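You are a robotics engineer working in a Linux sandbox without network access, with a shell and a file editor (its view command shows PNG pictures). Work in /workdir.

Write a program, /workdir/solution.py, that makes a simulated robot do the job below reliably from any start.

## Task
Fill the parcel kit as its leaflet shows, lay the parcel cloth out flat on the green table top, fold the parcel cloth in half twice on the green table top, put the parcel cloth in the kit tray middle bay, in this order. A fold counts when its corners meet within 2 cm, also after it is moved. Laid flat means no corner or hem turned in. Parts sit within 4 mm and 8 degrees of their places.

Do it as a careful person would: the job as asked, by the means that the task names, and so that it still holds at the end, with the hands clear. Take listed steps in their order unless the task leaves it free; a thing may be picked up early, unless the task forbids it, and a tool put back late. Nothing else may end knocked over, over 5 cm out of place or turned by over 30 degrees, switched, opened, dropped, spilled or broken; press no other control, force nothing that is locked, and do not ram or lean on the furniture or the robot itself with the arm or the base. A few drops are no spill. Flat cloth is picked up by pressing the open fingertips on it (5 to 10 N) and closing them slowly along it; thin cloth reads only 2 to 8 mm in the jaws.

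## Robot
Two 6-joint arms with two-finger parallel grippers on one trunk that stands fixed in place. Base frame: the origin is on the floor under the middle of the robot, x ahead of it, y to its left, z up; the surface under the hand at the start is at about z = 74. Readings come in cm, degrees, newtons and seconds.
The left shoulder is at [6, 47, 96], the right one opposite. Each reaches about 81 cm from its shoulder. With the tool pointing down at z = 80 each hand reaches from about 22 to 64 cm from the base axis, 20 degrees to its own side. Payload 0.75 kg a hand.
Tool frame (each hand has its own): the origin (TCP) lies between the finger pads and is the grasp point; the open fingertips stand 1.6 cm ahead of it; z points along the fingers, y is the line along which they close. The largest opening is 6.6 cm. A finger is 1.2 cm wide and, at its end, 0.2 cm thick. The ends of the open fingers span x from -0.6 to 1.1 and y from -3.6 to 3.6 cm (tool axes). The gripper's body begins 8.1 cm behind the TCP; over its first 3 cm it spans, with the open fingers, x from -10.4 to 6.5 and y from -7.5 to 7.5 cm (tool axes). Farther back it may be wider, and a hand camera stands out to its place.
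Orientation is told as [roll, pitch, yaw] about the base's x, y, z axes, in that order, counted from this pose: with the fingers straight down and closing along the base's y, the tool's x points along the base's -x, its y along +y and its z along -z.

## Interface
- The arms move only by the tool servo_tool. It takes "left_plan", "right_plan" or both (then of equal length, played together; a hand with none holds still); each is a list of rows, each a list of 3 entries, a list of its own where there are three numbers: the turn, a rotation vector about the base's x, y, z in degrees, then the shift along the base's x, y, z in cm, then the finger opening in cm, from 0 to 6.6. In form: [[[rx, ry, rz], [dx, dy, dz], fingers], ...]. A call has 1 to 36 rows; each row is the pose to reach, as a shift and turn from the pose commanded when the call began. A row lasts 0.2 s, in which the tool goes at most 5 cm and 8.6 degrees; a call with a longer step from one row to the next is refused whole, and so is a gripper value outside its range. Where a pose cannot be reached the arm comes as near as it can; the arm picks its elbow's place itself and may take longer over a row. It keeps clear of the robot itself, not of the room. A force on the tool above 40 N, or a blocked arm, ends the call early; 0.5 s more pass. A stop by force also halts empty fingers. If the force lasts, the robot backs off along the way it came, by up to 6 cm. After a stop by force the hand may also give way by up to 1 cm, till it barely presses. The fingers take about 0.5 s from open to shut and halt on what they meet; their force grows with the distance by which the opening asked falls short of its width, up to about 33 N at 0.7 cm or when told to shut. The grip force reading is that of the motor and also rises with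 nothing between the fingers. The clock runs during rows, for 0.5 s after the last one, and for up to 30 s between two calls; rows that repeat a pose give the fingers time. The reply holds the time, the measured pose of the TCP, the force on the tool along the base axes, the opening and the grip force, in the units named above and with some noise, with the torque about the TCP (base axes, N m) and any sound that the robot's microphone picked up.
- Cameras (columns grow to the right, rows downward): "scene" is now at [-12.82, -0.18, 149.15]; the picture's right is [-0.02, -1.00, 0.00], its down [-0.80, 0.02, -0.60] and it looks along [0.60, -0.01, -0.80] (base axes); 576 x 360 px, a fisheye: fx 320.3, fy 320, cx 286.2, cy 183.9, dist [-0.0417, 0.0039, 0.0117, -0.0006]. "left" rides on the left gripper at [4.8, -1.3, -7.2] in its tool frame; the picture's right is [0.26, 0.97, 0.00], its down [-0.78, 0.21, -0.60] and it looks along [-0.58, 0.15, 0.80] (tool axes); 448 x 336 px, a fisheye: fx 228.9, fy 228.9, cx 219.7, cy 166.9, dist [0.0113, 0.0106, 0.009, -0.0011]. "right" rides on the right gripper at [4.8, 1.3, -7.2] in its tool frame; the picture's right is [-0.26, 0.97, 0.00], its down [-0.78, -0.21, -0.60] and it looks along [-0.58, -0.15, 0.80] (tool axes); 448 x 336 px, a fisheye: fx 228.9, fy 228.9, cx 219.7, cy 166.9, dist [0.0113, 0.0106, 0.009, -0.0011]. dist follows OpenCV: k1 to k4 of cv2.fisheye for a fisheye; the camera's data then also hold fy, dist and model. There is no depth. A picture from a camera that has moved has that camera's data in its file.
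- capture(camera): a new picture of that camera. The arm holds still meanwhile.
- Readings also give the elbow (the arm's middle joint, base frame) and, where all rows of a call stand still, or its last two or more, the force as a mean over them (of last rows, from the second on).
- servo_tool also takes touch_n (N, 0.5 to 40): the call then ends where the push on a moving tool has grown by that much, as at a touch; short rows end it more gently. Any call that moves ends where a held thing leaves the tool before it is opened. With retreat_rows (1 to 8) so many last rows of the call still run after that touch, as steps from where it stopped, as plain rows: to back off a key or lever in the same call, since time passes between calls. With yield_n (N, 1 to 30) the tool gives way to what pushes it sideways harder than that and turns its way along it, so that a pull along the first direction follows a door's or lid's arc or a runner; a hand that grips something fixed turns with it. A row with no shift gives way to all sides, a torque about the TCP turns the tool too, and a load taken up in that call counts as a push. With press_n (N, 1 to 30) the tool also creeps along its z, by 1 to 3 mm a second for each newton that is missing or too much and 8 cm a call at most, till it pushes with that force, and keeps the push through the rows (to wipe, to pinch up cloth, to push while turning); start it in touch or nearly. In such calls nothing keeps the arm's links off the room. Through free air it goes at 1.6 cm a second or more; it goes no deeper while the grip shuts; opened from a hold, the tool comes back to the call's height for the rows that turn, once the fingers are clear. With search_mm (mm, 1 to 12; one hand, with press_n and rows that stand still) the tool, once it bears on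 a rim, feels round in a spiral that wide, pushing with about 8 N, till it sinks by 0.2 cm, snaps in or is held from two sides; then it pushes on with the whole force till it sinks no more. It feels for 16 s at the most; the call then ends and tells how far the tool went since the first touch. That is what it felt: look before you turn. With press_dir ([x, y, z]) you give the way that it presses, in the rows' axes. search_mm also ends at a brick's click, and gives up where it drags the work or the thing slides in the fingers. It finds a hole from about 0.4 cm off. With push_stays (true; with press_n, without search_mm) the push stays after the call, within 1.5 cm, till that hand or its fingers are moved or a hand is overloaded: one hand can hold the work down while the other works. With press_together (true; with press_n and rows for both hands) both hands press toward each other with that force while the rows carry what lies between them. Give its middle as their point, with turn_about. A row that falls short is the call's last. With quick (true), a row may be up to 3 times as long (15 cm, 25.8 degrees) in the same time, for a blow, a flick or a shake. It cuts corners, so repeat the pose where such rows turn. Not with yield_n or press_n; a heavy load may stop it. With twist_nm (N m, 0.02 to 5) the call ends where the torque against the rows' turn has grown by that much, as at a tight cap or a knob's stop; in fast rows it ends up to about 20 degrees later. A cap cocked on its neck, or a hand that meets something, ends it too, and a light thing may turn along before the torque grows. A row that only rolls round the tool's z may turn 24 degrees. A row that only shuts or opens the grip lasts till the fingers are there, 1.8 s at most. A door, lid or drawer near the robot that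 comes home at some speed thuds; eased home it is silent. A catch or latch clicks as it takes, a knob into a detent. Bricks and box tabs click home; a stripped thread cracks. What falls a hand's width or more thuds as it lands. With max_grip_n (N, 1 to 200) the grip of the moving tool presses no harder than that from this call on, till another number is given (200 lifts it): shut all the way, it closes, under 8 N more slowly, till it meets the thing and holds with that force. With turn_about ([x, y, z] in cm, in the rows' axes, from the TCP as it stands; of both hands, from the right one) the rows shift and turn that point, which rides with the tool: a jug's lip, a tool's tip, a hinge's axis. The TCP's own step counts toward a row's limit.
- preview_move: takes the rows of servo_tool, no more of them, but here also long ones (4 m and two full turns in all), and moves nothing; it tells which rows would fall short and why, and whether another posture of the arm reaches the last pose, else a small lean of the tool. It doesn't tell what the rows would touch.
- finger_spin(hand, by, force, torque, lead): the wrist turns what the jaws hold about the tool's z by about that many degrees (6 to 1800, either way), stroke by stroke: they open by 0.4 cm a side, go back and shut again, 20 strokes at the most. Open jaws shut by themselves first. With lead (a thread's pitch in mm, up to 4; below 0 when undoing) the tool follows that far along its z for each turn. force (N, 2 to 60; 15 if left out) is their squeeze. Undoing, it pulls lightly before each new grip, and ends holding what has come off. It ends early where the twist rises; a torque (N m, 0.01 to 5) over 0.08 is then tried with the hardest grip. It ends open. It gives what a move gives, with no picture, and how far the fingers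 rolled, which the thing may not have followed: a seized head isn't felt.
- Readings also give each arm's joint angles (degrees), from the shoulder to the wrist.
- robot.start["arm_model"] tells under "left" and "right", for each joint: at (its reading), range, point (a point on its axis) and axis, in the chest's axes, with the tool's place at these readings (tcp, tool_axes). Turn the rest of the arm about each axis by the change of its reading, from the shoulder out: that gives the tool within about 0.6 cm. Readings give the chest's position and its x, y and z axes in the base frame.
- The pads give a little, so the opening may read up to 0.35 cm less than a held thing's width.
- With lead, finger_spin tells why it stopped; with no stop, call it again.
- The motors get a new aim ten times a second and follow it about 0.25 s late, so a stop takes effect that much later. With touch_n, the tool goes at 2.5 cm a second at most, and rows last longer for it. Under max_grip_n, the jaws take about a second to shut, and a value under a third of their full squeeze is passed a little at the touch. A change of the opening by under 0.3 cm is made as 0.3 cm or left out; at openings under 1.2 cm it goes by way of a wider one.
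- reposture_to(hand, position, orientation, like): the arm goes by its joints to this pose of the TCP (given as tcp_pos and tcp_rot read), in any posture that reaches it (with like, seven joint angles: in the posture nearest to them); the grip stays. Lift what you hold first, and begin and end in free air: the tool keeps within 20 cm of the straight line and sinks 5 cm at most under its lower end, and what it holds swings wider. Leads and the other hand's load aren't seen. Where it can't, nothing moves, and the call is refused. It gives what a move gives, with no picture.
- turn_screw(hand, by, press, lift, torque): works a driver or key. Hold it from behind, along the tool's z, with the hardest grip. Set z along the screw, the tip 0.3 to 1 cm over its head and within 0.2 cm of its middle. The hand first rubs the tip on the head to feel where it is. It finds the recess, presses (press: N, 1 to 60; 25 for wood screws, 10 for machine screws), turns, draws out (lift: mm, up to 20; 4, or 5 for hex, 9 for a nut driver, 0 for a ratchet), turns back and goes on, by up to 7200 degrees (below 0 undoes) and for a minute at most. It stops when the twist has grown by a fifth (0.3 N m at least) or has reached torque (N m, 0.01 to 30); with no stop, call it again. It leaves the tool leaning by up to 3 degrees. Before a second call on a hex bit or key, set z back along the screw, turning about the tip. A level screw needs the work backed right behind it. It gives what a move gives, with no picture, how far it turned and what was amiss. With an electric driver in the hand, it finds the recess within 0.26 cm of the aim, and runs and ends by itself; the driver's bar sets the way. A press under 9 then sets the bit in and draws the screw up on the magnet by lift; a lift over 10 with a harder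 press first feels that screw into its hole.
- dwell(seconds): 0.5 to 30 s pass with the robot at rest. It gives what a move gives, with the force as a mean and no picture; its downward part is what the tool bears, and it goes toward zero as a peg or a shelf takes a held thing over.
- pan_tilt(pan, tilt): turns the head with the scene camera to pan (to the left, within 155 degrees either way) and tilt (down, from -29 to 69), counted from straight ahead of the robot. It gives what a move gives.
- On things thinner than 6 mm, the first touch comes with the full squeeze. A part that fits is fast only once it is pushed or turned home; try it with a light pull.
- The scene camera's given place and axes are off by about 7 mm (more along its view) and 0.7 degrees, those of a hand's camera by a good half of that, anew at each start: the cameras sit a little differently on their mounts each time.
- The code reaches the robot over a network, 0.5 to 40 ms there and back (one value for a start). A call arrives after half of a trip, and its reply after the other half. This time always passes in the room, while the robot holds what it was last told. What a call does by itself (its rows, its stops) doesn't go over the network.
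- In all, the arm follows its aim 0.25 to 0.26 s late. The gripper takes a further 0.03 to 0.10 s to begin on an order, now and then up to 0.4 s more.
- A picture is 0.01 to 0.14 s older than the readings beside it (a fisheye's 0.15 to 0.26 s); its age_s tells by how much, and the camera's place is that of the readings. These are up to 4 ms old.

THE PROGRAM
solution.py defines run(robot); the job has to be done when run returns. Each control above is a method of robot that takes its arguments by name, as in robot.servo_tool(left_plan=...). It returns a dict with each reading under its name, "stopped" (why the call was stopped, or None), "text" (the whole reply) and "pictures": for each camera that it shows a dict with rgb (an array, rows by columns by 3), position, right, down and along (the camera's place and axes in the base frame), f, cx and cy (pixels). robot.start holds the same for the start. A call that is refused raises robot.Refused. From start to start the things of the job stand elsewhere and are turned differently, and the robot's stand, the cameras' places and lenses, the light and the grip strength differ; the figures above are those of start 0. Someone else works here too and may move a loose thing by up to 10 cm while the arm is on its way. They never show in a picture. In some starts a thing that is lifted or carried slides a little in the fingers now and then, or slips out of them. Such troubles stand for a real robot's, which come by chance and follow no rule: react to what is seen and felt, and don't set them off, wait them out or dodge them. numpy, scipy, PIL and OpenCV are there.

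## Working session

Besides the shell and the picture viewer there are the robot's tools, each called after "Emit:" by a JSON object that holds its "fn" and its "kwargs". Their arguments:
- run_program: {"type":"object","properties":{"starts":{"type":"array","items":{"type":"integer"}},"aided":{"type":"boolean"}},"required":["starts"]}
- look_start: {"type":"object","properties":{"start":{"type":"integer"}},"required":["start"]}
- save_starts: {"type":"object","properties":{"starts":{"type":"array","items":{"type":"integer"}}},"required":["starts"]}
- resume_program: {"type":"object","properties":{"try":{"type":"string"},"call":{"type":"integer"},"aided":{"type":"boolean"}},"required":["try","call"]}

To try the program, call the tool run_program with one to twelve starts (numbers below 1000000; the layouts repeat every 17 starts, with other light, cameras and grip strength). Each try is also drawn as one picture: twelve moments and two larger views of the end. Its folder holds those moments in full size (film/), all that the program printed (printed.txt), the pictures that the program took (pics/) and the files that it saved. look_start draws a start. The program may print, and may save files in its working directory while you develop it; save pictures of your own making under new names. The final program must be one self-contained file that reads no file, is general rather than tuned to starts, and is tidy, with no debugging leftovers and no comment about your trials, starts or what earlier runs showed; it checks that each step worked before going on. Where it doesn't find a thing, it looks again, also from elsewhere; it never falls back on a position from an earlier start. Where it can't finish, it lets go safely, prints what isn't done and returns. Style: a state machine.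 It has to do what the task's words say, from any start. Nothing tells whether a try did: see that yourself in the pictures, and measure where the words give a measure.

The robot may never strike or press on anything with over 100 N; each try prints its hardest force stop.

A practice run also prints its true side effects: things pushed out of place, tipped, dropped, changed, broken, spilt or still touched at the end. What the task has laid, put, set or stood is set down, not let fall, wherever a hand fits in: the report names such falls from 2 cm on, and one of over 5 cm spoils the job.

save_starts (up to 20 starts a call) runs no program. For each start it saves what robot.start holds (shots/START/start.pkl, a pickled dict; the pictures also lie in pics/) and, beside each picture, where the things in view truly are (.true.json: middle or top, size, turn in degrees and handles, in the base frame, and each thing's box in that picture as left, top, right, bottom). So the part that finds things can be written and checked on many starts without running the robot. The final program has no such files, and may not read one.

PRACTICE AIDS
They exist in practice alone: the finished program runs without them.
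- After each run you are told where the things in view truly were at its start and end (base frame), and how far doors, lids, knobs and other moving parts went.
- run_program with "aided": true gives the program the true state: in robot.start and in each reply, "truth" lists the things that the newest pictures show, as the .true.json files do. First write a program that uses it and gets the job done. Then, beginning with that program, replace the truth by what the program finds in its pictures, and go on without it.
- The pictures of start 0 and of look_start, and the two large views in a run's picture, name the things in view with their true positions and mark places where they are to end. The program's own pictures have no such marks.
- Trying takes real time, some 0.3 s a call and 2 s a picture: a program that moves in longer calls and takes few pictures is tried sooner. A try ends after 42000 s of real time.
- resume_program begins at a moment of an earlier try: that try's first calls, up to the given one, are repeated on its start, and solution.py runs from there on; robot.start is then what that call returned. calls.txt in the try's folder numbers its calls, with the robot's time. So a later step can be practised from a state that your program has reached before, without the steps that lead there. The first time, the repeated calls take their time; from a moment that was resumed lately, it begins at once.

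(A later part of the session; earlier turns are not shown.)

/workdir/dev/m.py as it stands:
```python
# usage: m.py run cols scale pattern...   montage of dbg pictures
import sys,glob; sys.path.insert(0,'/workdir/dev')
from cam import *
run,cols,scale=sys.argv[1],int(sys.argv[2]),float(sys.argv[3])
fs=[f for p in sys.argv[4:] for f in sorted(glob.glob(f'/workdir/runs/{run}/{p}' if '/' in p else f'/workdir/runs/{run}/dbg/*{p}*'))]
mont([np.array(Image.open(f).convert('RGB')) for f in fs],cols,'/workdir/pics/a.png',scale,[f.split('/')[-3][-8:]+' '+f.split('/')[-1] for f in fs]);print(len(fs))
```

```bash
cd /workdir && for s in 20 21 24; do echo "== $s"; sed -n '/STATE inspect/,$p' runs/014_start$s/log.txt | grep -v "widths\|pressed\|shut\|gone\|fold way\|STATE" | cut -c1-230; done
```

```text
== 20
[298 587] slab kit tray 88 0.30 P(32.89 -47.88 77.46|x -1.1|z -0.000 0.006 1.000)
[303 592] TRUE look ((37.10 -2.00 74.40) (50.40 -5.40 74.10) (65.40 -6.50 74.10) (46.50 -25.60 74.10)) open 0.36 top 80.60 d01 13.7 d32 26.8 d03 25.4 d12 15.0 max 28.6
[303 592] shape [27.   22.97 28.87 22.26] area 0.34 depths -1.08 8.03 tips (15.96 11.07 1.10 2.68) sure 1.00
[303 592] pair 1.45 2.23 1.00 ((left [37.45 -2.13] -0.90 0.37) (right [ 46.47 -25.5 ] 67.32 0.51))
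[311 610] lifted (0.23 0.19)
[323 628] lay 36.92 1.00 20.71 49.81 26.80 0.00
[331 648] TRUE look ((20.80 22.10 74.50) (49.10 21.80 74.10) (49.30 -19.80 74.10) (20.80 -18.50 74.20)) open 0.98 top 75.30 d01 28.3 d32 28.5 d03 40.6 d12 41.6 max 50.6
[331 648] shape [29.05 41.29 29.19 40.65] area 0.98 depths -0.23 1.46 tips (0.22 0.61 0.86 1.04) sure 1.00
[331 648] pair -0.33 0.47 -1.00 ((left [48.81 21.59] -127.61 0.33) (right [ 49.13 -19.84] 132.22 0.58))
[340 670] lifted (0.00 0.27)
[346 685] lifted (0.27)
[349 692] lay 37.24 -1.00 20.71 49.81 26.80 0.00
[357 708] TRUE look ((22.60 24.60 74.40) (51.40 21.60 74.10) (49.60 -17.80 74.80) (20.60 -16.60 74.20)) open 0.96 top 75.30 d01 28.9 d32 29.0 d03 41.3 d12 39.4 max 50.3
[357 708] shape [29.22 40.01 28.11 41.54] area 0.97 depths -1.08 0.54 tips (0.61 0.75 1.35 0.95) sure 1.00
[357 708] pair 0.01 3.86 1.00 ((left [22.72 23.98] -48.20 0.47) (right [ 20.72 -16.73] 47.30 0.57))
[366 732] lifted (0.23 0.00)
[372 749] lifted (0.23)
[375 755] lay 36.42 1.00 20.71 49.81 26.80 0.00
[383 774] TRUE look ((20.10 22.40 74.50) (48.90 20.80 74.10) (47.20 -20.00 74.60) (20.70 -17.70 74.80)) open 0.93 top 76.10 d01 28.8 d32 26.6 d03 40.1 d12 40.8 max 50.2
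[383 774] shape [28.   40.99 28.19 41.02] area 0.95 depths -1.33 2.03 tips (1.89 0.66 0.38 1.38) sure 0.99
[383 774] pair -0.44 0.43 -1.00 ((left [48.76 20.61] -135.69 0.33) (right [ 47.3 -19.5] 133.44 0.66))
[391 797] lifted (0.30 0.30)
[394 804] lay 36.00 -1.00 20.71 49.81 26.80 0.00
[402 835] TRUE look ((21.30 23.30 74.50) (49.90 22.00 74.20) (49.80 -18.10 74.70) (21.30 -17.80 74.70)) open 0.95 top 75.20 d01 28.6 d32 28.5 d03 41.1 d12 40.1 max 50.3
[402 835] shape [29.06 40.19 28.   41.14] area 0.96 depths -0.41 0.63 tips (1.34 0.46 0.87 0.61) sure 1.00
[402 835] pair 0.80 0.40 -1.00 ((left [49.71 21.26] -138.77 0.12) (right [ 49.57 -17.81] 135.00 0.52))
[411 857] lifted (0.00 0.30)
[417 872] lifted (0.38)
[420 879] lay 35.32 -1.00 20.71 49.81 26.80 0.00
[429 904] REAL MIN 92.10
== 21
[287 534] slab kit tray 151 0.42 P(38.48 -52.64 77.35|x -0.8|z 0.009 0.011 1.000)
[292 540] TRUE look ((43.60 -16.60 74.10) (53.30 -10.00 74.10) (69.60 -17.80 74.10) (50.20 -32.50 74.20)) open 0.32 top 79.10 d01 11.7 d32 24.4 d03 17.2 d12 18.1 max 26.0
[292 540] shape [23.94 20.48 24.43 21.57] area 0.31 depths -1.21 7.54 tips (1.30 10.75 8.88 9.64) sure 1.00
[292 540] fetch right [ 45.44 -13.11  74.  ] [30.14  9.83 75.  ]
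[299 563] lifted (0.17)
[304 579] slab kit tray 152 0.43 P(38.50 -52.63 77.33|x -0.8|z 0.009 0.010 1.000)
[315 590] TRUE look ((26.30 8.30 75.20) (41.50 5.80 74.10) (65.10 -13.50 74.10) (38.70 -25.70 74.20)) open 0.64 top 78.60 d01 15.4 d32 29.1 d03 36.2 d12 30.5 max 44.6
[315 590] shape [28.42 36.19 27.59 41.19] area 0.63 depths -0.84 10.35 tips (3.86 1.76 26.42 1.57) sure 0.94
[315 590] pair 2.44 1.18 1.00 ((left [27.27  8.99] -22.42 0.09) (right [ 38.87 -25.42] 61.96 0.32))
[323 613] lifted (0.20 0.00)
[329 629] lifted (0.31)
[332 636] lay 32.66 1.00 22.50 51.60 26.80 0.00
[346 661] TRUE look ((22.10 22.30 75.10) (50.30 22.30 74.10) (49.40 -19.30 74.10) (21.10 -17.10 74.10)) open 0.94 top 75.30 d01 28.2 d32 28.3 d03 39.4 d12 41.6 max 49.8
[346 661] shape [28.11 41.04 29.57 39.37] area 0.96 depths -0.25 0.51 tips (0.21 0.68 1.12 0.36) sure 0.86
[346 661] pair -1.08 0.05 -1.00 ((left [50.26 22.21] -128.64 0.70) (right [ 49.35 -19.02] 130.97 0.65))
[354 676] lifted (0.00 0.20)
[360 691] lifted (0.20)
[363 697] lay 37.17 -1.00 22.50 51.60 26.80 0.00
[374 717] TRUE look ((24.40 23.80 74.80) (52.40 21.30 74.10) (50.90 -18.70 74.70) (21.60 -17.50 74.10)) open 0.97 top 74.90 d01 28.1 d32 29.2 d03 41.4 d12 40.0 max 50.1
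[374 717] shape [29.6  41.14 28.81 41.15] area 0.98 depths -0.12 0.76 tips (0.25 0.93 0.85 0.61) sure 1.00
[374 717] fold plan ((P(48.24 1.98 75.84|x 176.8|z 0.275 -0.015 -0.961) P(26.72 3.17 75.60|x 176.8|z 0.000 0.000 -1.000)) (P(41.72 14.25 76.30|x -90.0|z 0.000 0.000 -1.000) P(41.72 -7.75 76.30|x -90.0|z 0.000 0.000 -1.000)))
[384 745] drift ((-1.70 -1.90 -1.90 -1.80 -2.00 -2.00 -2.20 -2.20 -2.20 -2.50 nan nan) (1.70 1.70 1.90 2.00 2.20 nan nan nan nan nan nan nan)) ([-0.1  0.4] [1.67 2.67])
[384 745] crease 0 (-0.29 0.02) [2.55 1.8 ] true offsets [[16.84, -17.16], [18.82, -19.34]]
[386 745] TRUE pinched ((24.70 22.10 74.80) (53.10 18.60 74.10) (52.20 -15.40 74.70) (22.70 -16.00 74.10)) open 0.87 top 77.40 d01 28.6 d32 29.5 d03 38.2 d12 34.0 max 46.5
[387 747] lifted (0.22)
[389 748] drift ((-1.70 -1.90 -1.90 -1.80 -1.90 -2.00 -2.10 -2.20 -2.20 -2.50 nan nan) (1.70 1.80 1.90 2.00 2.20 nan nan nan nan nan nan nan)) ([-0.1   0.44] [1.68 2.59])
[394 760] drift ((-3.20 -2.00 -2.10 -2.10 -2.40 -2.50 -2.70 -3.00 -2.90 -3.50 -3.50 nan) (nan 1.40 1.90 2.20 2.60 nan nan nan nan nan nan nan)) ([-0.3   0.79] [1.44 4.02])
[394 760] crease 1 (-0.23 0.12) [3.7  1.76] true offsets [[14.9, -15.15], [18.9, -19.61]]
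[396 760] TRUE pinched ((25.50 22.10 74.80) (53.70 17.00 74.10) (53.70 -13.10 74.70) (24.30 -16.40 74.10)) open 0.84 top 77.20 d01 28.7 d32 29.6 d03 38.5 d12 30.1 max 45.1
[397 762] lifted (0.22 0.20)
[402 773] TRUE laid ((24.30 -13.40 74.90) (22.50 15.40 74.10) (24.30 17.00 74.10) (30.50 -11.10 74.10)) open 0.49 top 77.30 d01 28.8 d32 28.8 d03 6.6 d12 2.4 max 30.4
[409 789] TRUE look ((24.30 -13.30 74.90) (22.50 15.40 74.10) (24.30 17.00 74.10) (30.50 -11.10 74.10)) open 0.52 top 76.20 d01 28.7 d32 28.8 d03 6.5 d12 2.4 max 30.3
[409 789] shape [20.88 30.32 21.52 30.62] area 1.06 depths -0.20 0.35 tips (0.45 0.61 0.32 21.22) sure 1.00
[409 789] fold plan ((P(41.86 2.53 75.64|x -176.5|z -0.070 -0.004 -0.998) P(25.39 1.52 75.67|x 3.5|z -0.070 -0.004 -0.998)) (P(42.33 6.59 76.25|x 179.7|z -0.054 -0.201 -0.978) P(25.99 6.03 76.30|x 0.6|z -0.147 0.147 -0.978)))
[418 812] drift ((nan 3.60 1.90 2.20 2.30 2.40 2.50 2.70 2.90 2.90 2.90 2.90) (-2.80 -2.60 -2.40 nan nan nan nan nan nan nan nan nan)) ([ 0.26 -1.28] [2.77 1.21])
[418 812] crease 0 (1.05 0.06) [1.4  2.58] true offsets [[], [12.08, -11.75, -13.89, 11.36]]
[420 812] TRUE pinched ((24.40 -10.80 74.80) (23.00 13.00 74.10) (26.00 15.30 74.10) (31.30 -9.60 74.10)) open 0.43 top 76.90 d01 23.8 d32 25.5 d03 7.0 d12 3.8 max 26.2
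[421 814] lifted (0.39)
[423 816] drift ((nan 3.30 1.80 2.00 2.00 2.00 2.00 2.20 2.30 2.20 2.10 2.10) (-2.70 -2.60 -2.50 -2.40 nan -2.20 nan nan nan nan nan nan)) ([-0.35  0.17] [2.39 1.73])
[429 824] drift ((nan 3.60 1.80 2.10 2.20 2.40 2.40 2.60 2.80 2.90 2.80 2.90) (nan -2.70 -2.70 nan nan nan nan nan nan nan nan nan)) ([ 0.12 -1.36] [2.88 1.38])
[429 824] crease 1 (1.36 0.17) [1.56 2.7 ] true offsets [[], [11.92, -11.74, -13.87, 11.09]]
[431 824] TRUE pinched ((24.80 -10.60 74.90) (22.80 13.00 74.10) (25.90 15.30 74.10) (31.50 -9.30 74.10)) open 0.42 top 77.30 d01 23.7 d32 25.3 d03 6.8 d12 3.9 max 25.9
[432 826] lifted (0.31)
[434 827] drift ((nan 3.40 1.70 2.00 2.00 2.10 2.10 2.30 2.50 2.40 2.40 2.60) (-2.90 -2.70 -2.60 -2.60 nan -2.50 nan nan nan nan nan nan)) ([-0.3  -0.38] [2.37 2.09])
[439 834] drift ((nan 3.30 2.10 1.90 2.10 2.30 2.30 2.60 3.00 3.00 3.10 3.30) (nan -2.60 -2.70 nan nan nan nan nan nan nan nan nan)) ([ 0.22 -0.49] [2.9  2.27])
[439 834] crease 2 (-0.02 -0.01) [2.35 2.82] true offsets [[], [12.11, -12.12, -14.14, 11.0]]
[441 834] TRUE pinched ((24.80 -10.80 74.80) (23.40 13.40 74.10) (26.50 15.60 74.10) (31.80 -9.20 74.10)) open 0.42 top 77.50 d01 24.2 d32 25.4 d03 7.2 d12 3.8 max 26.5
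[442 836] lifted (0.34 0.28)
[443 838] lifted (0.28)
[445 844] drift ((nan 3.20 3.10 1.70 2.00 2.20 2.40 2.70 3.10 3.30 3.40 3.70) (nan -2.50 -2.40 -2.40 nan nan nan nan nan nan nan nan)) ([ 0.44 -0.32] [2.95 1.86])
[450 856] drift ((nan 5.50 3.50 3.40 3.50 3.60 3.60 3.80 4.00 4.10 4.10 4.10) (nan -2.90 -2.80 nan nan nan nan nan nan nan nan nan)) ([1.07 0.56] [4.14 3.67])
[450 856] crease 3 (-0.66 -0.70) [3.73 4.08] true offsets [[], [11.67, -9.9, -12.74, 10.65]]
[452 856] TRUE pinched ((25.60 -10.50 74.70) (23.60 11.00 74.10) (26.40 14.00 74.10) (32.60 -9.00 74.10)) open 0.39 top 79.70 d01 21.6 d32 23.9 d03 7.1 d12 4.1 max 24.5
[453 858] lifted (0.34 0.34)
[455 860] drift ((nan 4.90 3.20 3.00 nan 3.20 nan 3.50 3.70 3.70 3.70 3.80) (nan -2.50 -2.50 nan nan nan nan nan nan nan nan nan)) ([1.02 0.65] [3.66 3.18])
[456 861] learn: outlier right [ 0.11 -0.26  0.55 -0.16 -0.51  0.25]
[460 872] drift ((nan 6.10 4.80 nan nan nan nan nan 5.40 5.50 5.40 5.50) (nan -4.80 -4.70 nan nan nan nan nan nan nan nan nan)) ([0.68 0.55] [5.5  4.96])
[460 872] crease 4 (0.06 0.11) [5.03 5.44] true offsets [[], [9.42, -9.95, -11.99, 9.49]]
[462 872] TRUE pinched ((25.90 -8.70 75.00) (23.80 10.60 74.10) (26.60 12.80 74.10) (32.60 -8.30 74.10)) open 0.34 top 78.60 d01 19.4 d32 22.0 d03 6.7 d12 3.6 max 22.0
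[463 873] lifted (0.36 0.25)
[467 879] TRUE laid ((26.20 -6.70 74.90) (27.00 -5.50 74.10) (35.20 1.60 74.10) (37.40 -6.20 74.10)) open 0.22 top 79.40 d01 1.4 d32 8.1 d03 11.2 d12 10.9 max 12.2
[474 897] TRUE look ((26.20 -6.70 75.10) (27.00 -5.60 74.10) (35.20 1.60 74.10) (37.40 -6.30 74.10)) open 0.28 top 78.20 d01 1.4 d32 8.2 d03 11.2 d12 10.9 max 12.2
[474 897] shape [25.   15.14 19.5  19.87] area 1.08 depths -0.22 4.50 tips (5.74 15.61 19.42 0.83) sure 1.00
[474 897] pair 1.84 2.80 1.00 ((left [24.13  6.63] -33.33 0.49) (right [35.7  -8.55] 77.79 0.12))
[483 923] lifted (0.42 0.42)
[498 945] lay 35.59 1.00 22.50 51.60 26.80 0.00
[502 960] TIME UP
[502 960] TRUE end ((32.80 10.20 74.10) (28.00 13.80 74.10) (47.80 -13.80 74.70) (27.50 -17.40 74.10)) open 0.47 top 77.50 d01 6.0 d32 20.6 d03 28.0 d12 34.0 max 34.0
[502 960] REAL MIN 119.03
== 24
[335 664] slab kit tray 98 0.34 P(32.95 -38.11 77.26|x -0.7|z -0.001 0.009 1.000)
[340 670] TRUE look ((37.70 0.80 74.10) (50.10 1.60 74.40) (61.70 -9.70 74.10) (43.70 -18.80 74.10)) open 0.32 top 78.80 d01 12.4 d32 20.2 d03 20.6 d12 16.2 max 26.2
[340 670] shape [25.23 20.98 29.27 21.13] area 0.32 depths -0.14 8.26 tips (14.47 9.43 2.07 1.39) sure 1.00
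[340 670] pair 2.14 1.87 1.00 ((left [37.86  1.01] 9.25 0.12) (right [ 43.91 -18.72] 48.63 0.47))
[350 692] lifted (0.38 0.19)
[356 702] hang (26.80 21.50)
[356 702] lay 21.69 1.00 24.00 48.50 22.00 0
[364 719] TRUE look ((25.10 15.20 74.60) (34.80 17.40 74.10) (52.80 -12.70 74.10) (25.00 -9.80 75.30)) open 0.62 top 78.80 d01 10.0 d32 27.9 d03 25.0 d12 35.1 max 39.3
[364 719] shape [27.01 30.04 27.07 31.36] area 0.62 depths -0.23 4.15 tips (26.43 0.66 15.13 3.62) sure 1.00
[364 719] pair 1.81 1.27 -1.00 ((left [34.91 17.26] -51.40 0.56) (right [ 52.76 -12.65] 138.79 0.59))
[373 737] lifted (0.00 0.23)
[379 747] lifted (0.15)
[386 759] lay 36.83 -1.00 22.00 51.10 26.80 0.00
[394 775] TRUE look ((23.30 23.80 74.90) (51.70 22.00 74.40) (50.90 -17.40 74.50) (21.50 -17.00 74.10)) open 0.96 top 75.10 d01 28.4 d32 29.4 d03 40.8 d12 39.4 max 49.6
[394 775] shape [28.52 39.54 29.44 41.33] area 0.97 depths -0.80 0.93 tips (0.72 1.22 0.59 1.27) sure 1.00
[394 775] pair -0.26 0.33 -1.00 ((left [51.71 20.96] -139.92 0.43) (right [ 51.12 -17.25] 141.12 0.70))
[403 794] lifted (0.23 0.23)
[407 802] lay 36.14 -1.00 22.00 51.10 26.80 0.00
[416 840] TRUE look ((23.30 24.40 74.90) (51.60 22.10 74.10) (50.30 -17.70 74.90) (21.30 -16.60 74.10)) open 0.96 top 75.20 d01 28.4 d32 29.0 d03 41.0 d12 39.8 max 50.0
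[416 840] shape [28.75 39.91 28.43 40.16] area 0.95 depths -0.89 0.84 tips (0.13 0.40 0.73 1.06) sure 1.00
[416 840] pair -0.50 2.54 1.00 ((left [23.26 23.63] -47.17 0.54) (right [ 21.48 -15.9 ] 34.65 0.66))
[424 863] lifted (0.27 0.15)
[428 870] lay 37.39 1.00 22.00 51.10 26.80 0.00
[442 895] TRUE look ((23.00 23.10 74.90) (51.30 21.10 74.10) (48.80 -20.50 74.50) (20.70 -16.20 74.10)) open 0.95 top 75.40 d01 28.4 d32 28.5 d03 39.3 d12 41.6 max 50.7
[442 895] shape [28.98 41.88 28.69 39.21] area 0.96 depths -0.35 1.52 tips (0.67 0.50 0.64 0.10) sure 1.00
[442 895] pair -0.80 1.29 -1.00 ((left [51.17 20.9 ] -134.56 0.71) (right [ 49.1  -20.37] 130.86 0.61))
[451 913] lifted (0.00 0.87)
[457 926] lifted (0.27)
[461 933] lay 38.46 -1.00 22.00 51.10 26.80 0.00
[470 968] REAL MIN 88.53
```

```bash
cd /workdir && python3 dev/m.py 014_start20 5 0.9 _top ../014_start21/dbg/*_top* 2>&1 | tail -1; ls runs/014_start21/dbg | sed -n '/0292/,$p' | tr '\n' ' '; cat dev/cam.py | tail -12
```

```text
11
0292_top.jpg 0292_v-scene.jpg 0294_v-right.jpg 0305_v-scene.jpg 0307_v-left.jpg 0308_v-right.jpg 0309_v-scene.jpg 0311_v-right.jpg 0312_v-scene.jpg 0314_v-right.jpg 0315_top.jpg 0315_v-scene.jpg 0317_v-left.jpg 0318_v-right.jpg 0338_v-left.jpg 0339_v-right.jpg 0340_v-scene.jpg 0342_v-left.jpg 0343_v-scene.jpg 0345_v-right.jpg 0346_top.jpg 0346_v-scene.jpg 0348_v-left.jpg 0349_v-right.jpg 0369_v-left.jpg 0370_v-right.jpg 0371_v-scene.jpg 0373_v-right.jpg 0374_top.jpg 0374_v-scene.jpg 0377_v-left.jpg 0378_v-right.jpg 0384_v-scene.jpg 0385_pinched-left.jpg 0386_pinched-right.jpg 0389_v-scene.jpg 0394_v-scene.jpg 0395_pinched-left.jpg 0396_pinched-right.jpg 0400_laid-left.jpg 0401_laid-right.jpg 0402_laid-scene.jpg 0406_v-left.jpg 0408_v-right.jpg 0409_top.jpg 0409_v-scene.jpg 0412_v-left.jpg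 0413_v-right.jpg 0418_v-scene.jpg 0419_pinched-left.jpg 0420_pinched-right.jpg 0423_v-scene.jpg 0429_v-scene.jpg 0430_pinched-left.jpg 0431_pinched-right.jpg 0434_v-scene.jpg 0439_v-scene.jpg 0440_pinched-left.jpg 0441_pinched-right.jpg 0445_v-scene.jpg 0450_v-scene.jpg 0451_pinched-left.jpg 0452_pinched-right.jpg 0455_v-scene.jpg 0460_v-scene.jpg 0461_pinched-left.jpg 0462_pinched-right.jpg 0465_laid-left.jpg 0466_laid-right.jpg 0467_laid-scene.jpg 0472_v-left.jpg 0473_v-right.jpg 0474_top.jpg 0474_v-scene.jpg 0477_v-left.jpg 0478_v-right.jpg     return cv2.remap(p['rgb'],m[...,0],m[...,1],interp)
def mont(ims,cols,path,scale=1.0,labels=None):
    ims=[cv2.resize(np.ascontiguousarray(i),None,fx=scale,fy=scale,interpolation=cv2.INTER_CUBIC if scale>1 else cv2.INTER_AREA) for i in ims]
    h=max(i.shape[0] for i in ims);w=max(i.shape[1] for i in ims)
    rows=(len(ims)+cols-1)//cols
    W=np.zeros((rows*h,cols*w,3),np.uint8)
    for k,i in enumerate(ims):
        if i.ndim==2: i=np.dstack([i]*3)
        i=i.copy()
        if labels: cv2.putText(i,str(labels[k]),(3,14),0,0.5,(255,255,0),1)
        W[k//cols*h:k//cols*h+i.shape[0],k%cols*w:k%cols*w+i.shape[1]]=i
    Image.fromarray(W).save(path)
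```

View /workdir/pics/a.png

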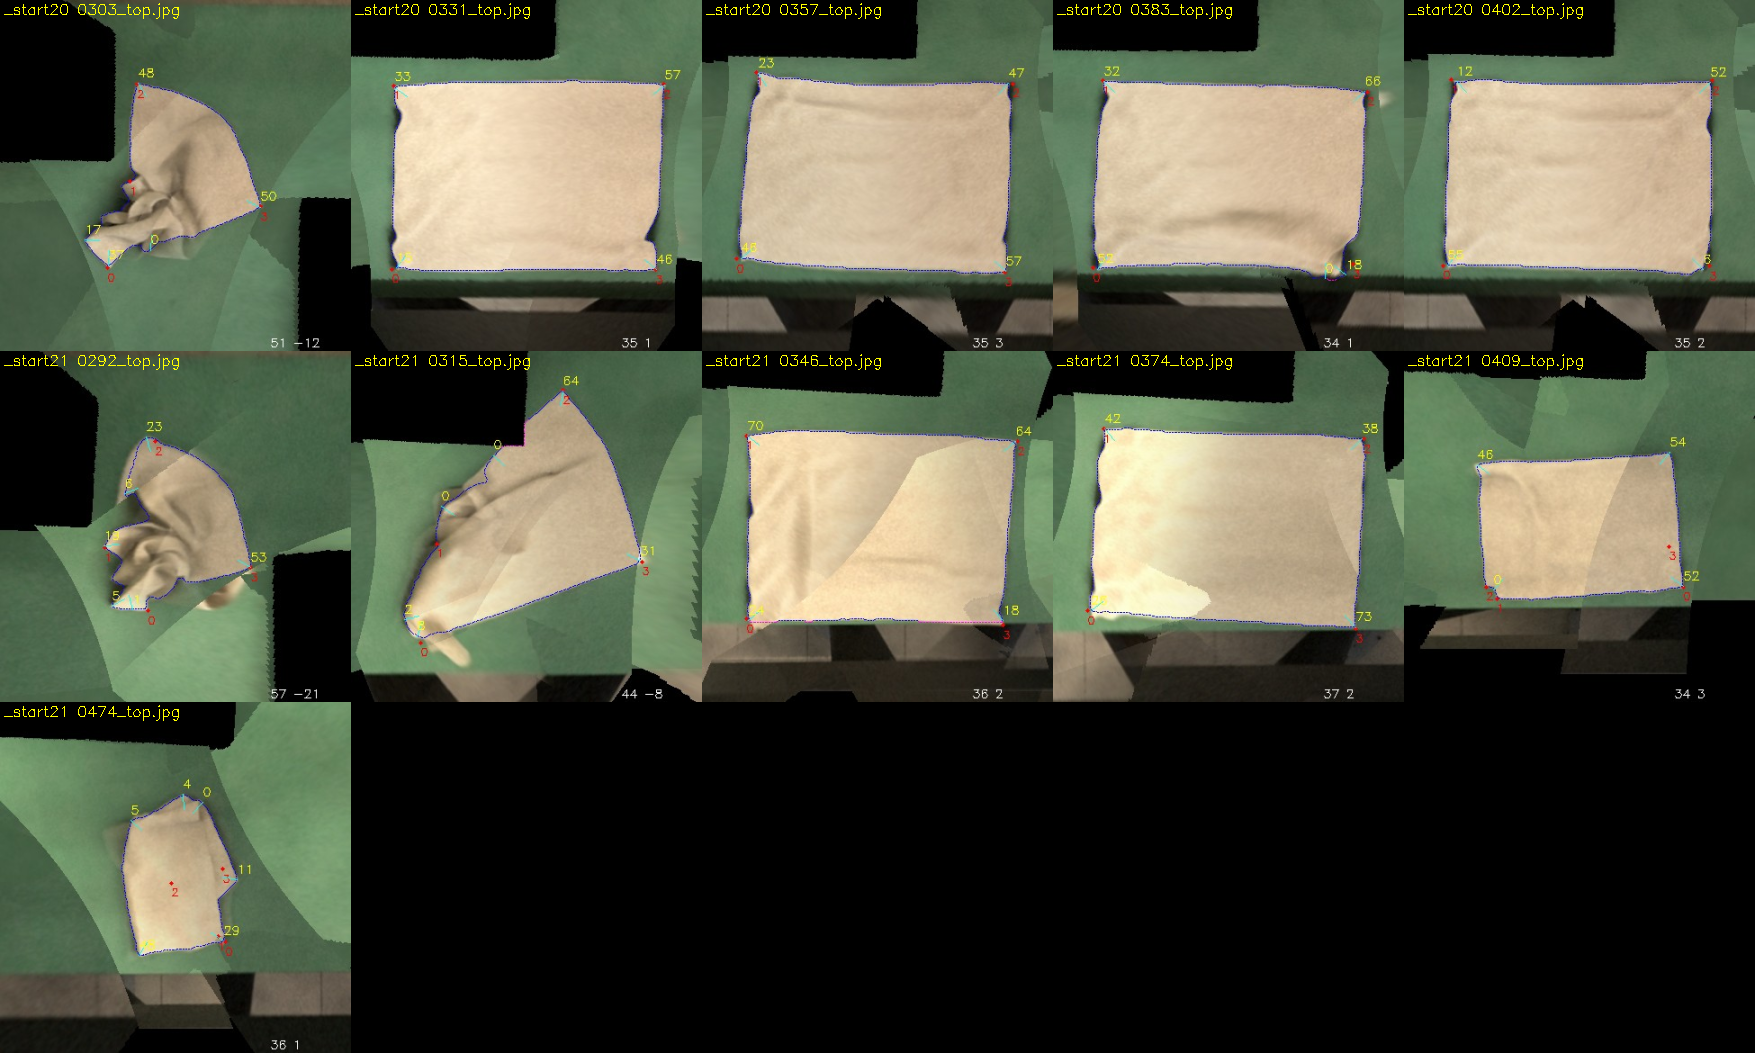

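```bash
cd /workdir && for s in 22 29 31; do echo "== $s"; sed -n '/STATE inspect/,$p' runs/014_start$s/log.txt | grep -v "widths\|pressed\|shut\|gone\|fold way\|STATE\|slab\|drift\|pair" | sed 's/\([0-9]\.[0-9]\)0/\1/g' | cut -c1-215; done
```

```text
== 22
[343 633] TRUE look ((37.4 -3.4 74.1) (48.8 1.4 75.8) (61.7 -9.1 74.1) (43.5 -18.2 74.1)) open 0.27 top 79.8 d01 12.3 d32 20.4 d03 16.1 d12 16.7 max 25.0
[343 633] shape [25.22 18.11 25.87 18.94] area 0.26 depths -0.5 7.94 tips (13.45 11.8 0.73 22.88) sure 0.79
[348 642] learn: outlier right [-0.1   0.23 -0.7   0.11  0.56 -0.35]
[353 666] lifted (0.24 0.2)
[368 688] lay 36.85 1.0 19.2 48.3 26.8 0.0
[382 712] TRUE look ((15.3 19.8 74.1) (42.1 26.7 74.1) (48.4 -14.6 74.1) (19.2 -16.8 74.2)) open 0.94 top 76.3 d01 27.7 d32 29.3 d03 36.8 d12 41.7 max 49.1
[382 712] shape [30.13 40.61 28.31 39.79] area 0.93 depths -0.58 1.44 tips (0.39 0.51 1.35 3.51) sure 0.72
[390 733] lifted (0.0 0.24)
[396 746] lifted (0.24)
[400 754] lay 37.8 -1.0 19.2 48.3 26.8 0.0
[414 775] TRUE look ((20.7 23.0 74.3) (49.5 21.3 74.1) (47.0 -19.1 74.8) (17.7 -17.4 74.1)) open 0.97 top 74.9 d01 28.9 d32 29.4 d03 40.5 d12 40.5 max 50.1
[414 775] shape [28.97 40.85 28.58 41.49] area 0.98 depths -0.58 0.93 tips (0.54 0.54 0.33 1.07) sure 0.69
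[414 775] fold plan ((P(44.38 1.72 75.84|x 176.3|z 0.275 -0.018 -0.961) P(23.03 3.12 75.74|x -3.7|z -0.139 0.09 -0.990)) (P(41.73 14.04 76.3|x -90.0|z 0.00 0.00 -1.00) P(40.84 -8.28 75.96|x 92.8|z 0.568 0.152 -0.89)
[423 803] crease 0 (0.31 -0.93) [1.67 3.62] true offsets [[17.89, -18.75], [17.05, -15.2]]
[425 803] TRUE pinched ((20.3 20.5 74.2) (49.3 19.1 74.2) (46.2 -17.4 74.7) (17.2 -11.6 74.1)) open 0.83 top 76.8 d01 29.0 d32 29.5 d03 32.3 d12 36.6 max 46.0
[426 805] lifted (0.72 0.2)
[434 830] crease 1 (-0.12 0.92) [2.55 4.6 ] true offsets [[17.64, -17.43], [14.15, -16.33]]
[436 830] TRUE pinched ((19.4 18.7 74.3) (48.5 18.3 74.2) (46.4 -16.7 74.7) (17.2 -11.7 74.1)) open 0.8 top 77.2 d01 29.1 d32 29.6 d03 30.5 d12 35.1 max 44.6
[437 831] lifted (0.28)
[444 846] crease 2 (0.01 0.6) [2.68 5.16] true offsets [[17.59, -17.52], [13.56, -15.58]]
[446 846] TRUE pinched ((18.7 17.2 74.2) (47.5 18.3 74.2) (46.4 -16.8 74.7) (17.2 -11.9 74.1)) open 0.77 top 77.2 d01 28.8 d32 29.5 d03 29.1 d12 35.1 max 43.9
[447 847] lifted (0.24)
[454 862] crease 3 (0.23 0.58) [2.69 5.57] true offsets [[17.62, -17.51], [13.09, -15.19]]
[456 862] TRUE pinched ((18.0 16.1 74.2) (46.7 18.4 74.2) (46.6 -16.8 74.7) (17.4 -12.2 74.1)) open 0.77 top 77.2 d01 28.8 d32 29.5 d03 28.3 d12 35.2 max 43.6
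[457 863] lifted (0.24)
[464 882] crease 4 (-0.03 0.6) [2.92 6.2 ] true offsets [[17.68, -17.51], [11.28, -14.2]]
[466 882] TRUE pinched ((16.5 13.3 74.2) (44.9 18.6 74.2) (46.7 -16.8 74.7) (17.4 -12.3 74.1)) open 0.74 top 78.6 d01 28.9 d32 29.6 d03 25.6 d12 35.4 max 42.6
[467 883] lifted (0.2 0.24)
[472 894] TRUE laid ((25.7 -12.8 74.1) (23.6 15.8 74.2) (25.9 17.7 74.1) (28.8 -10.5 74.1)) open 0.4 top 78.3 d01 28.7 d32 28.3 d03 3.9 d12 3.0 max 30.5
[478 904] TRUE look ((25.6 -12.8 74.1) (23.5 15.7 74.2) (25.8 17.7 74.1) (28.8 -10.5 74.1)) open 0.41 top 77.4 d01 28.6 d32 28.3 d03 4.0 d12 3.0 max 30.5
[478 904] shape [15.3  29.75 18.89 30.81] area 0.82 depths -0.05 1.31 tips (0.47 2.59 0.33 18.61) sure 1.0
[487 922] lifted (0.36 0.36)
[492 930] hang (26.8 18.0)
[492 930] lay 24.12 -1.0 24.0 44.61 22.0 3.69
[500 948] TRUE look ((33.5 -12.0 74.1) (26.9 13.7 74.2) (28.4 15.3 74.1) (34.0 -13.8 74.2)) open 0.35 top 77.2 d01 26.5 d32 29.6 d03 1.8 d12 2.2 max 29.6
[500 948] shape [14.63 29.72 16.12 28.73] area 0.36 depths -1.41 2.11 tips (2.5 3.46 0.59 15.87) sure 1.0
[508 970] lifted (0.36 0.72)
[513 978] hang (26.8 19.5)
[513 978] lay 24.16 -1.0 24.0 44.61 22.0 3.69
[517 996] TIME UP
[517 996] TRUE end ((26.9 -13.4 74.1) (29.2 15.1 74.1) (32.6 16.1 74.1) (28.3 -13.1 74.1)) open 0.39 top 77.1 d01 28.6 d32 29.5 d03 1.4 d12 3.5 max 30.1
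[517 996] REAL MIN 117.1
== 29
[384 712] TRUE look ((46.6 1.0 74.1) (58.7 -0.9 74.1) (69.0 -12.3 74.1) (46.8 -19.3 74.1)) open 0.33 top 79.1 d01 12.2 d32 23.3 d03 20.3 d12 15.4 max 26.0
[384 712] shape [23.11 29.22 20.63 21.31] area 0.32 depths -0.64 6.67 tips (8.02 2.49 1.88 13.31) sure 1.0
[394 735] lifted (0.2 0.0)
[400 750] lifted (0.25)
[412 768] lay 35.62 1.0 22.5 51.6 26.8 0.0
[426 798] TRUE look ((20.4 20.2 69.7) (44.1 24.5 74.1) (50.0 -16.7 74.1) (20.9 -18.1 75.1)) open 0.92 top 75.7 d01 24.1 d32 29.1 d03 38.3 d12 41.6 max 48.5
[426 798] shape [29.17 41.4  27.04 39.3 ] area 0.88 depths -0.25 1.03 tips (0.64 0.71 1.3 3.21) sure 0.71
[434 814] lifted (0.0 0.22)
[440 828] lifted (0.34)
[443 835] lay 36.97 -1.0 22.5 51.6 26.8 0.0
[457 872] TRUE look ((25.8 23.6 74.3) (52.0 21.7 74.8) (50.6 -18.5 75.0) (21.5 -17.5 74.1)) open 0.92 top 76.9 d01 26.2 d32 29.1 d03 41.3 d12 40.2 max 49.7
[457 872] shape [29.01 39.29 29.3  41.26] area 0.93 depths -0.53 3.49 tips (0.87 0.73 0.32 3.08) sure 0.9
[465 894] lifted (0.2 0.25)
[468 900] lay 36.97 1.0 22.5 51.6 26.8 0.0
[479 932] TRUE look ((23.9 22.1 74.7) (52.4 20.6 74.8) (51.4 -20.8 74.5) (22.3 -18.0 74.2)) open 0.96 top 75.4 d01 28.5 d32 29.2 d03 40.1 d12 41.4 max 50.9
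[479 932] shape [29.79 41.95 28.69 40.64] area 0.99 depths -0.35 0.97 tips (1.13 1.05 1.35 0.25) sure 1.0
[479 932] fold plan ((P(48.4 0.26 75.91|x 177.4|z 0.46 -0.018 -0.914) P(26.73 1.23 75.79|x 177.4|z 0.28 -0.09 -0.978)) (P(41.8 14.27 76.3|x -90.0|z 0.00 0.00 -1.00) P(41.47 -7.85 76.28|x -89.7|z 0.21 0.054 -0.978)))
[488 958] crease 0 (-0.22 0.29) [2.38 2.06] true offsets [[17.88, -18.02], [18.28, -17.83]]
[490 958] TRUE pinched ((23.8 19.8 74.5) (53.1 18.0 74.7) (52.1 -17.9 74.4) (22.6 -16.3 74.3)) open 0.86 top 77.0 d01 29.3 d32 29.5 d03 36.1 d12 35.9 max 47.1
[491 960] lifted (0.22)
[498 974] crease 1 (-0.43 0.27) [2.36 2.79] true offsets [[17.97, -18.01], [17.24, -17.04]]
[500 974] TRUE pinched ((23.2 18.3 74.7) (52.6 18.1 74.6) (52.1 -17.9 74.4) (22.7 -16.0 74.2)) open 0.84 top 77.0 d01 29.4 d32 29.4 d03 34.3 d12 36.0 max 46.3
[501 976] lifted (0.25)
[508 994] crease 2 (0.27 0.36) [2.84 2.91] true offsets [[15.78, -18.22], [17.28, -17.03]]
[510 994] TRUE pinched ((24.0 18.3 74.7) (53.1 16.2 74.8) (52.1 -17.8 74.6) (22.7 -16.0 74.2)) open 0.83 top 77.0 d01 29.2 d32 29.4 d03 34.3 d12 34.0 max 45.8
[511 996] lifted (0.22 0.22)
[516 1006] TRUE laid ((25.4 -12.5 74.5) (26.5 15.7 74.6) (23.6 16.1 74.1) (27.4 -13.1 74.1)) open 0.44 top 77.6 d01 28.2 d32 29.5 d03 2.2 d12 2.9 max 29.5
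[522 1018] TRUE look ((25.3 -12.5 74.5) (26.5 15.7 74.7) (23.6 16.1 74.1) (27.3 -13.1 74.1)) open 0.47 top 78.0 d01 28.2 d32 29.5 d03 2.2 d12 2.9 max 29.5
[522 1018] shape [20.1  29.36 20.77 29.73] area 0.97 depths -0.4 1.99 tips (1.28 1.97 0.84 0.42) sure 1.0
[522 1018] fold plan ((P(42.7 3.53 75.64|x -176.8|z -0.070 -0.04 -0.998) P(26.88 2.65 75.6|x 3.2|z 0.00 0.00 -1.00)) (P(42.03 0.59 76.14|x 178.8|z -0.15 -0.393 -0.914) P(26.46 -0.12 76.32|x 0.3|z -0.21 0.054 -0.978)
[522 1018] route: tight -0.6 [8.55 2.68] P(40.5 -14.29 100.56|x -59.8|z -0.127 0.227 -0.966) P(23.52 -1.87 84.97|x 3.2|z 0.00 0.00 -1.00)
[532 1051] crease 0 (0.2 0.02) [1.59 1.89] true offsets [[], [-12.9, 11.55, 11.72, -13.93]]
[534 1051] TRUE pinched ((25.1 -10.2 74.4) (26.8 14.4 74.5) (24.2 14.4 74.1) (27.1 -11.1 74.2)) open 0.43 top 77.1 d01 24.6 d32 25.7 d03 2.2 d12 2.6 max 25.7
[535 1053] lifted (0.67 0.9)
[539 1059] TRUE laid ((25.5 12.0 74.1) (26.1 11.2 74.6) (35.6 12.3 74.3) (41.8 -1.4 74.0)) open 0.26 top 78.4 d01 1.0 d32 15.0 d03 21.1 d12 9.6 max 21.1
[546 1072] TRUE look ((25.5 12.0 74.1) (26.2 11.4 74.7) (35.6 12.3 74.2) (41.8 -1.1 74.1)) open 0.28 top 78.3 d01 0.9 d32 14.7 d03 20.9 d12 9.5 max 20.9
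[546 1072] shape [24.54 15.17 24.96 14.47] area 1.1 depths -1.17 3.15 tips (0.69 4.29 2.75 0.21) sure 1.0
[556 1099] lifted (0.62 0.31)
[561 1109] hang (26.8 26.8)
[561 1109] lay 21.88 1.0 24.0 48.5 26.8 4.6
[565 1134] TIME UP
[565 1134] TRUE end ((24.2 -9.8 74.1) (25.3 -10.0 75.0) (30.3 8.9 74.1) (33.2 11.6 74.3)) open 0.28 top 77.8 d01 1.1 d32 4.0 d03 23.2 d12 19.6 max 23.2
[565 1134] REAL MIN 120.98
== 31
[395 745] learn: outlier left [ 0.07 -0.84  1.82 -0.12 -0.85  0.11]
[398 745] TRUE look ((36.7 -1.8 74.1) (49.5 1.8 75.2) (61.1 -3.5 74.1) (40.8 -18.6 74.1)) open 0.32 top 79.1 d01 13.3 d32 25.3 d03 17.4 d12 12.8 max 25.3
[398 745] shape [22.95 20.05 24.32 20.89] area 0.31 depths -0.38 5.51 tips (7.29 15.67 2.28 0.86) sure 1.0
[407 763] lifted (0.19 0.0)
[413 774] lifted (0.2)
[427 795] lay 36.89 1.0 22.0 51.1 26.8 0.0
[441 820] TRUE look ((19.1 22.4 73.1) (47.1 24.7 74.1) (49.9 -16.7 74.1) (20.8 -17.9 74.1)) open 0.96 top 74.9 d01 28.1 d32 29.1 d03 40.3 d12 41.5 max 50.0
[441 820] shape [29.1  41.83 29.1  41.83] area 0.95 depths -0.0 1.03 tips (0.44 0.74 1.21 2.12) sure 0.7
[441 820] fold plan ((P(46.22 3.9 75.69|x 2.2|z 0.28 0.08 -0.978) P(22.29 2.97 75.74|x 2.2|z -0.139 -0.05 -0.990)) (P(41.74 15.09 76.28|x 89.7|z 0.21 -0.054 -0.978) P(41.17 -9.74 75.96|x 92.8|z 0.568 0.152 -0.89)))
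[450 842] crease 0 (0.95 -0.56) [1.92 2.98] true offsets [[18.32, -18.64], [17.11, -16.71]]
[452 842] TRUE pinched ((18.8 19.9 73.1) (47.0 22.4 74.1) (49.6 -14.5 74.1) (19.9 -13.9 74.0)) open 0.85 top 76.8 d01 28.3 d32 29.7 d03 33.8 d12 37.0 max 46.2
[453 844] lifted (0.7 0.24)
[456 846] learn: outlier left [-0.15  0.6  -0.9   0.04  0.5  -0.38]
[460 857] crease 1 (0.63 0.04) [2.95 4.14] true offsets [[18.02, -17.26], [15.06, -16.17]]
[462 857] TRUE pinched ((18.5 18.2 72.7) (46.7 21.5 74.1) (49.7 -13.7 74.1) (19.9 -13.0 74.0)) open 0.8 top 77.6 d01 28.4 d32 29.8 d03 31.2 d12 35.3 max 44.6
[463 858] lifted (0.22)
[470 867] crease 2 (-0.28 0.3) [4.36 4.31] true offsets [[16.16, -14.72], [15.44, -16.7]]
[472 867] TRUE pinched ((19.4 18.6 73.7) (47.9 19.1 74.1) (50.9 -11.7 74.1) (21.1 -13.5 74.1)) open 0.76 top 77.6 d01 28.5 d32 29.8 d03 32.1 d12 30.9 max 43.7
[473 869] lifted (0.26 0.26)
[478 879] TRUE laid ((23.7 -10.5 74.2) (26.5 18.1 74.2) (26.8 19.8 74.1) (24.6 -10.1 74.1)) open 0.41 top 78.0 d01 28.7 d32 30.0 d03 1.0 d12 1.7 max 30.5
[484 894] TRUE look ((23.8 -10.5 74.2) (26.2 18.0 74.2) (26.5 19.7 74.2) (24.6 -10.1 74.1)) open 0.5 top 75.7 d01 28.6 d32 29.9 d03 0.9 d12 1.7 max 30.3
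[484 894] shape [21.18 29.41 19.18 30.2 ] area 1.0 depths -0.38 0.31 tips (0.94 0.2 0.85 0.07) sure 1.0
[484 894] fold plan ((P(41.67 4.09 75.6|x 175.8|z 0.00 0.00 -1.00) P(28.17 5.08 75.88|x 175.8|z 0.341 -0.025 -0.940)) (P(36.04 9.74 76.3|x -90.0|z 0.00 0.00 -1.00) P(35.87 -3.89 76.26|x -88.7|z 0.15 0.393 -0.914)))
[487 912] learn: outlier left [-0.03  0.82 -1.6  -0.17  0.95  0.06]
[494 921] crease 0 (-0.08 -0.04) [2.75 2.75] true offsets [[], [-12.77, 9.45, 11.18, -13.29]]
[496 921] TRUE pinched ((23.5 -7.4 74.1) (24.5 14.8 74.2) (24.9 16.5 74.1) (24.4 -8.0 74.1)) open 0.42 top 77.0 d01 22.2 d32 24.5 d03 1.1 d12 1.7 max 24.5
[497 923] lifted (0.32 0.36)
[502 931] TRUE laid ((26.8 -7.3 74.1) (27.5 -8.7 74.1) (25.7 -8.3 74.1) (25.1 -7.0 74.1)) open 0.21 top 77.5 d01 1.6 d32 1.4 d03 1.7 d12 1.8 max 2.9
[504 938] RETRY a move was stopped: the arm fell short
[515 955] TRUE look ((26.8 -7.9 74.1) (27.1 -9.3 74.2) (25.6 -9.1 74.1) (25.0 -8.0 74.1)) open 0.25 top 76.9 d01 1.4 d32 1.3 d03 1.8 d12 1.5 max 2.5
[515 955] shape [15.78 20.09 14.38 20.2 ] area 0.48 depths -0.0 0.82 tips (1.54 15.67 0.47 0.55) sure 0.97
[526 974] lifted (0.36 0.27)
[530 982] hang (26.8 26.8)
[530 982] lay 14.75 -1.0 24.0 48.5 26.8 4.6
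[538 998] TRUE look ((34.9 -9.3 74.1) (34.9 -9.5 74.5) (33.3 -9.2 74.3) (33.2 -9.5 74.1)) open 0.25 top 77.1 d01 0.2 d32 0.3 d03 1.7 d12 1.6 max 1.7
[538 998] shape [15.   20.73 14.66 20.25] area 0.24 depths -0.09 0.85 tips (1.26 0.76 0.64 0.85) sure 1.0
[547 1020] lifted (0.24 0.39)
[551 1027] hang (24.5 22.0)
[551 1027] lay 15.11 1.0 24.0 48.5 22.0 0
[555 1047] route: tight -0.34 [ 2.02 20.47] P(26.78 -5.92 84.91|x 32.6|z -0.186 -0.033 -0.982) P(45.82 -21.98 96.08|x -60.0|z -0.250 0.433 -0.866)
[555 1047] route: tight -0.34 [ 2.02 20.47] P(26.78 -5.92 84.91|x 32.6|z -0.186 -0.033 -0.982) P(45.82 -21.98 96.08|x -60.0|z -0.250 0.433 -0.866)
[561 1061] TRUE look ((52.3 -8.7 74.1) (25.2 -7.5 76.0) (24.3 -7.2 76.0) (48.8 -9.2 74.1)) open 0.45 top 76.6 d01 27.1 d32 24.6 d03 3.5 d12 0.9 max 28.0
[561 1061] shape [28.16 19.15 26.85 20.32] area 0.43 depths -1.43 2.31 tips (2.37 27.39 28.41 1.87) sure 1.0
[564 1075] learn: outlier left [ 0.18  0.27 -0.87 -0.13  0.82 -0.08]
[571 1086] lifted (0.0 0.27)
[577 1101] lifted (0.39)
[581 1109] hang (26.8 26.8)
[581 1109] lay 20.45 1.0 24.0 48.5 26.8 4.6
[585 1125] TIME UP
[585 1125] TRUE end ((36.6 13.5 74.1) (39.4 -9.6 74.1) (36.6 -11.6 74.1) (36.5 9.3 74.1)) open 0.39 top 77.3 d01 23.4 d32 20.9 d03 4.2 d12 3.4 max 25.1
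[585 1125] REAL MIN 117.36
```

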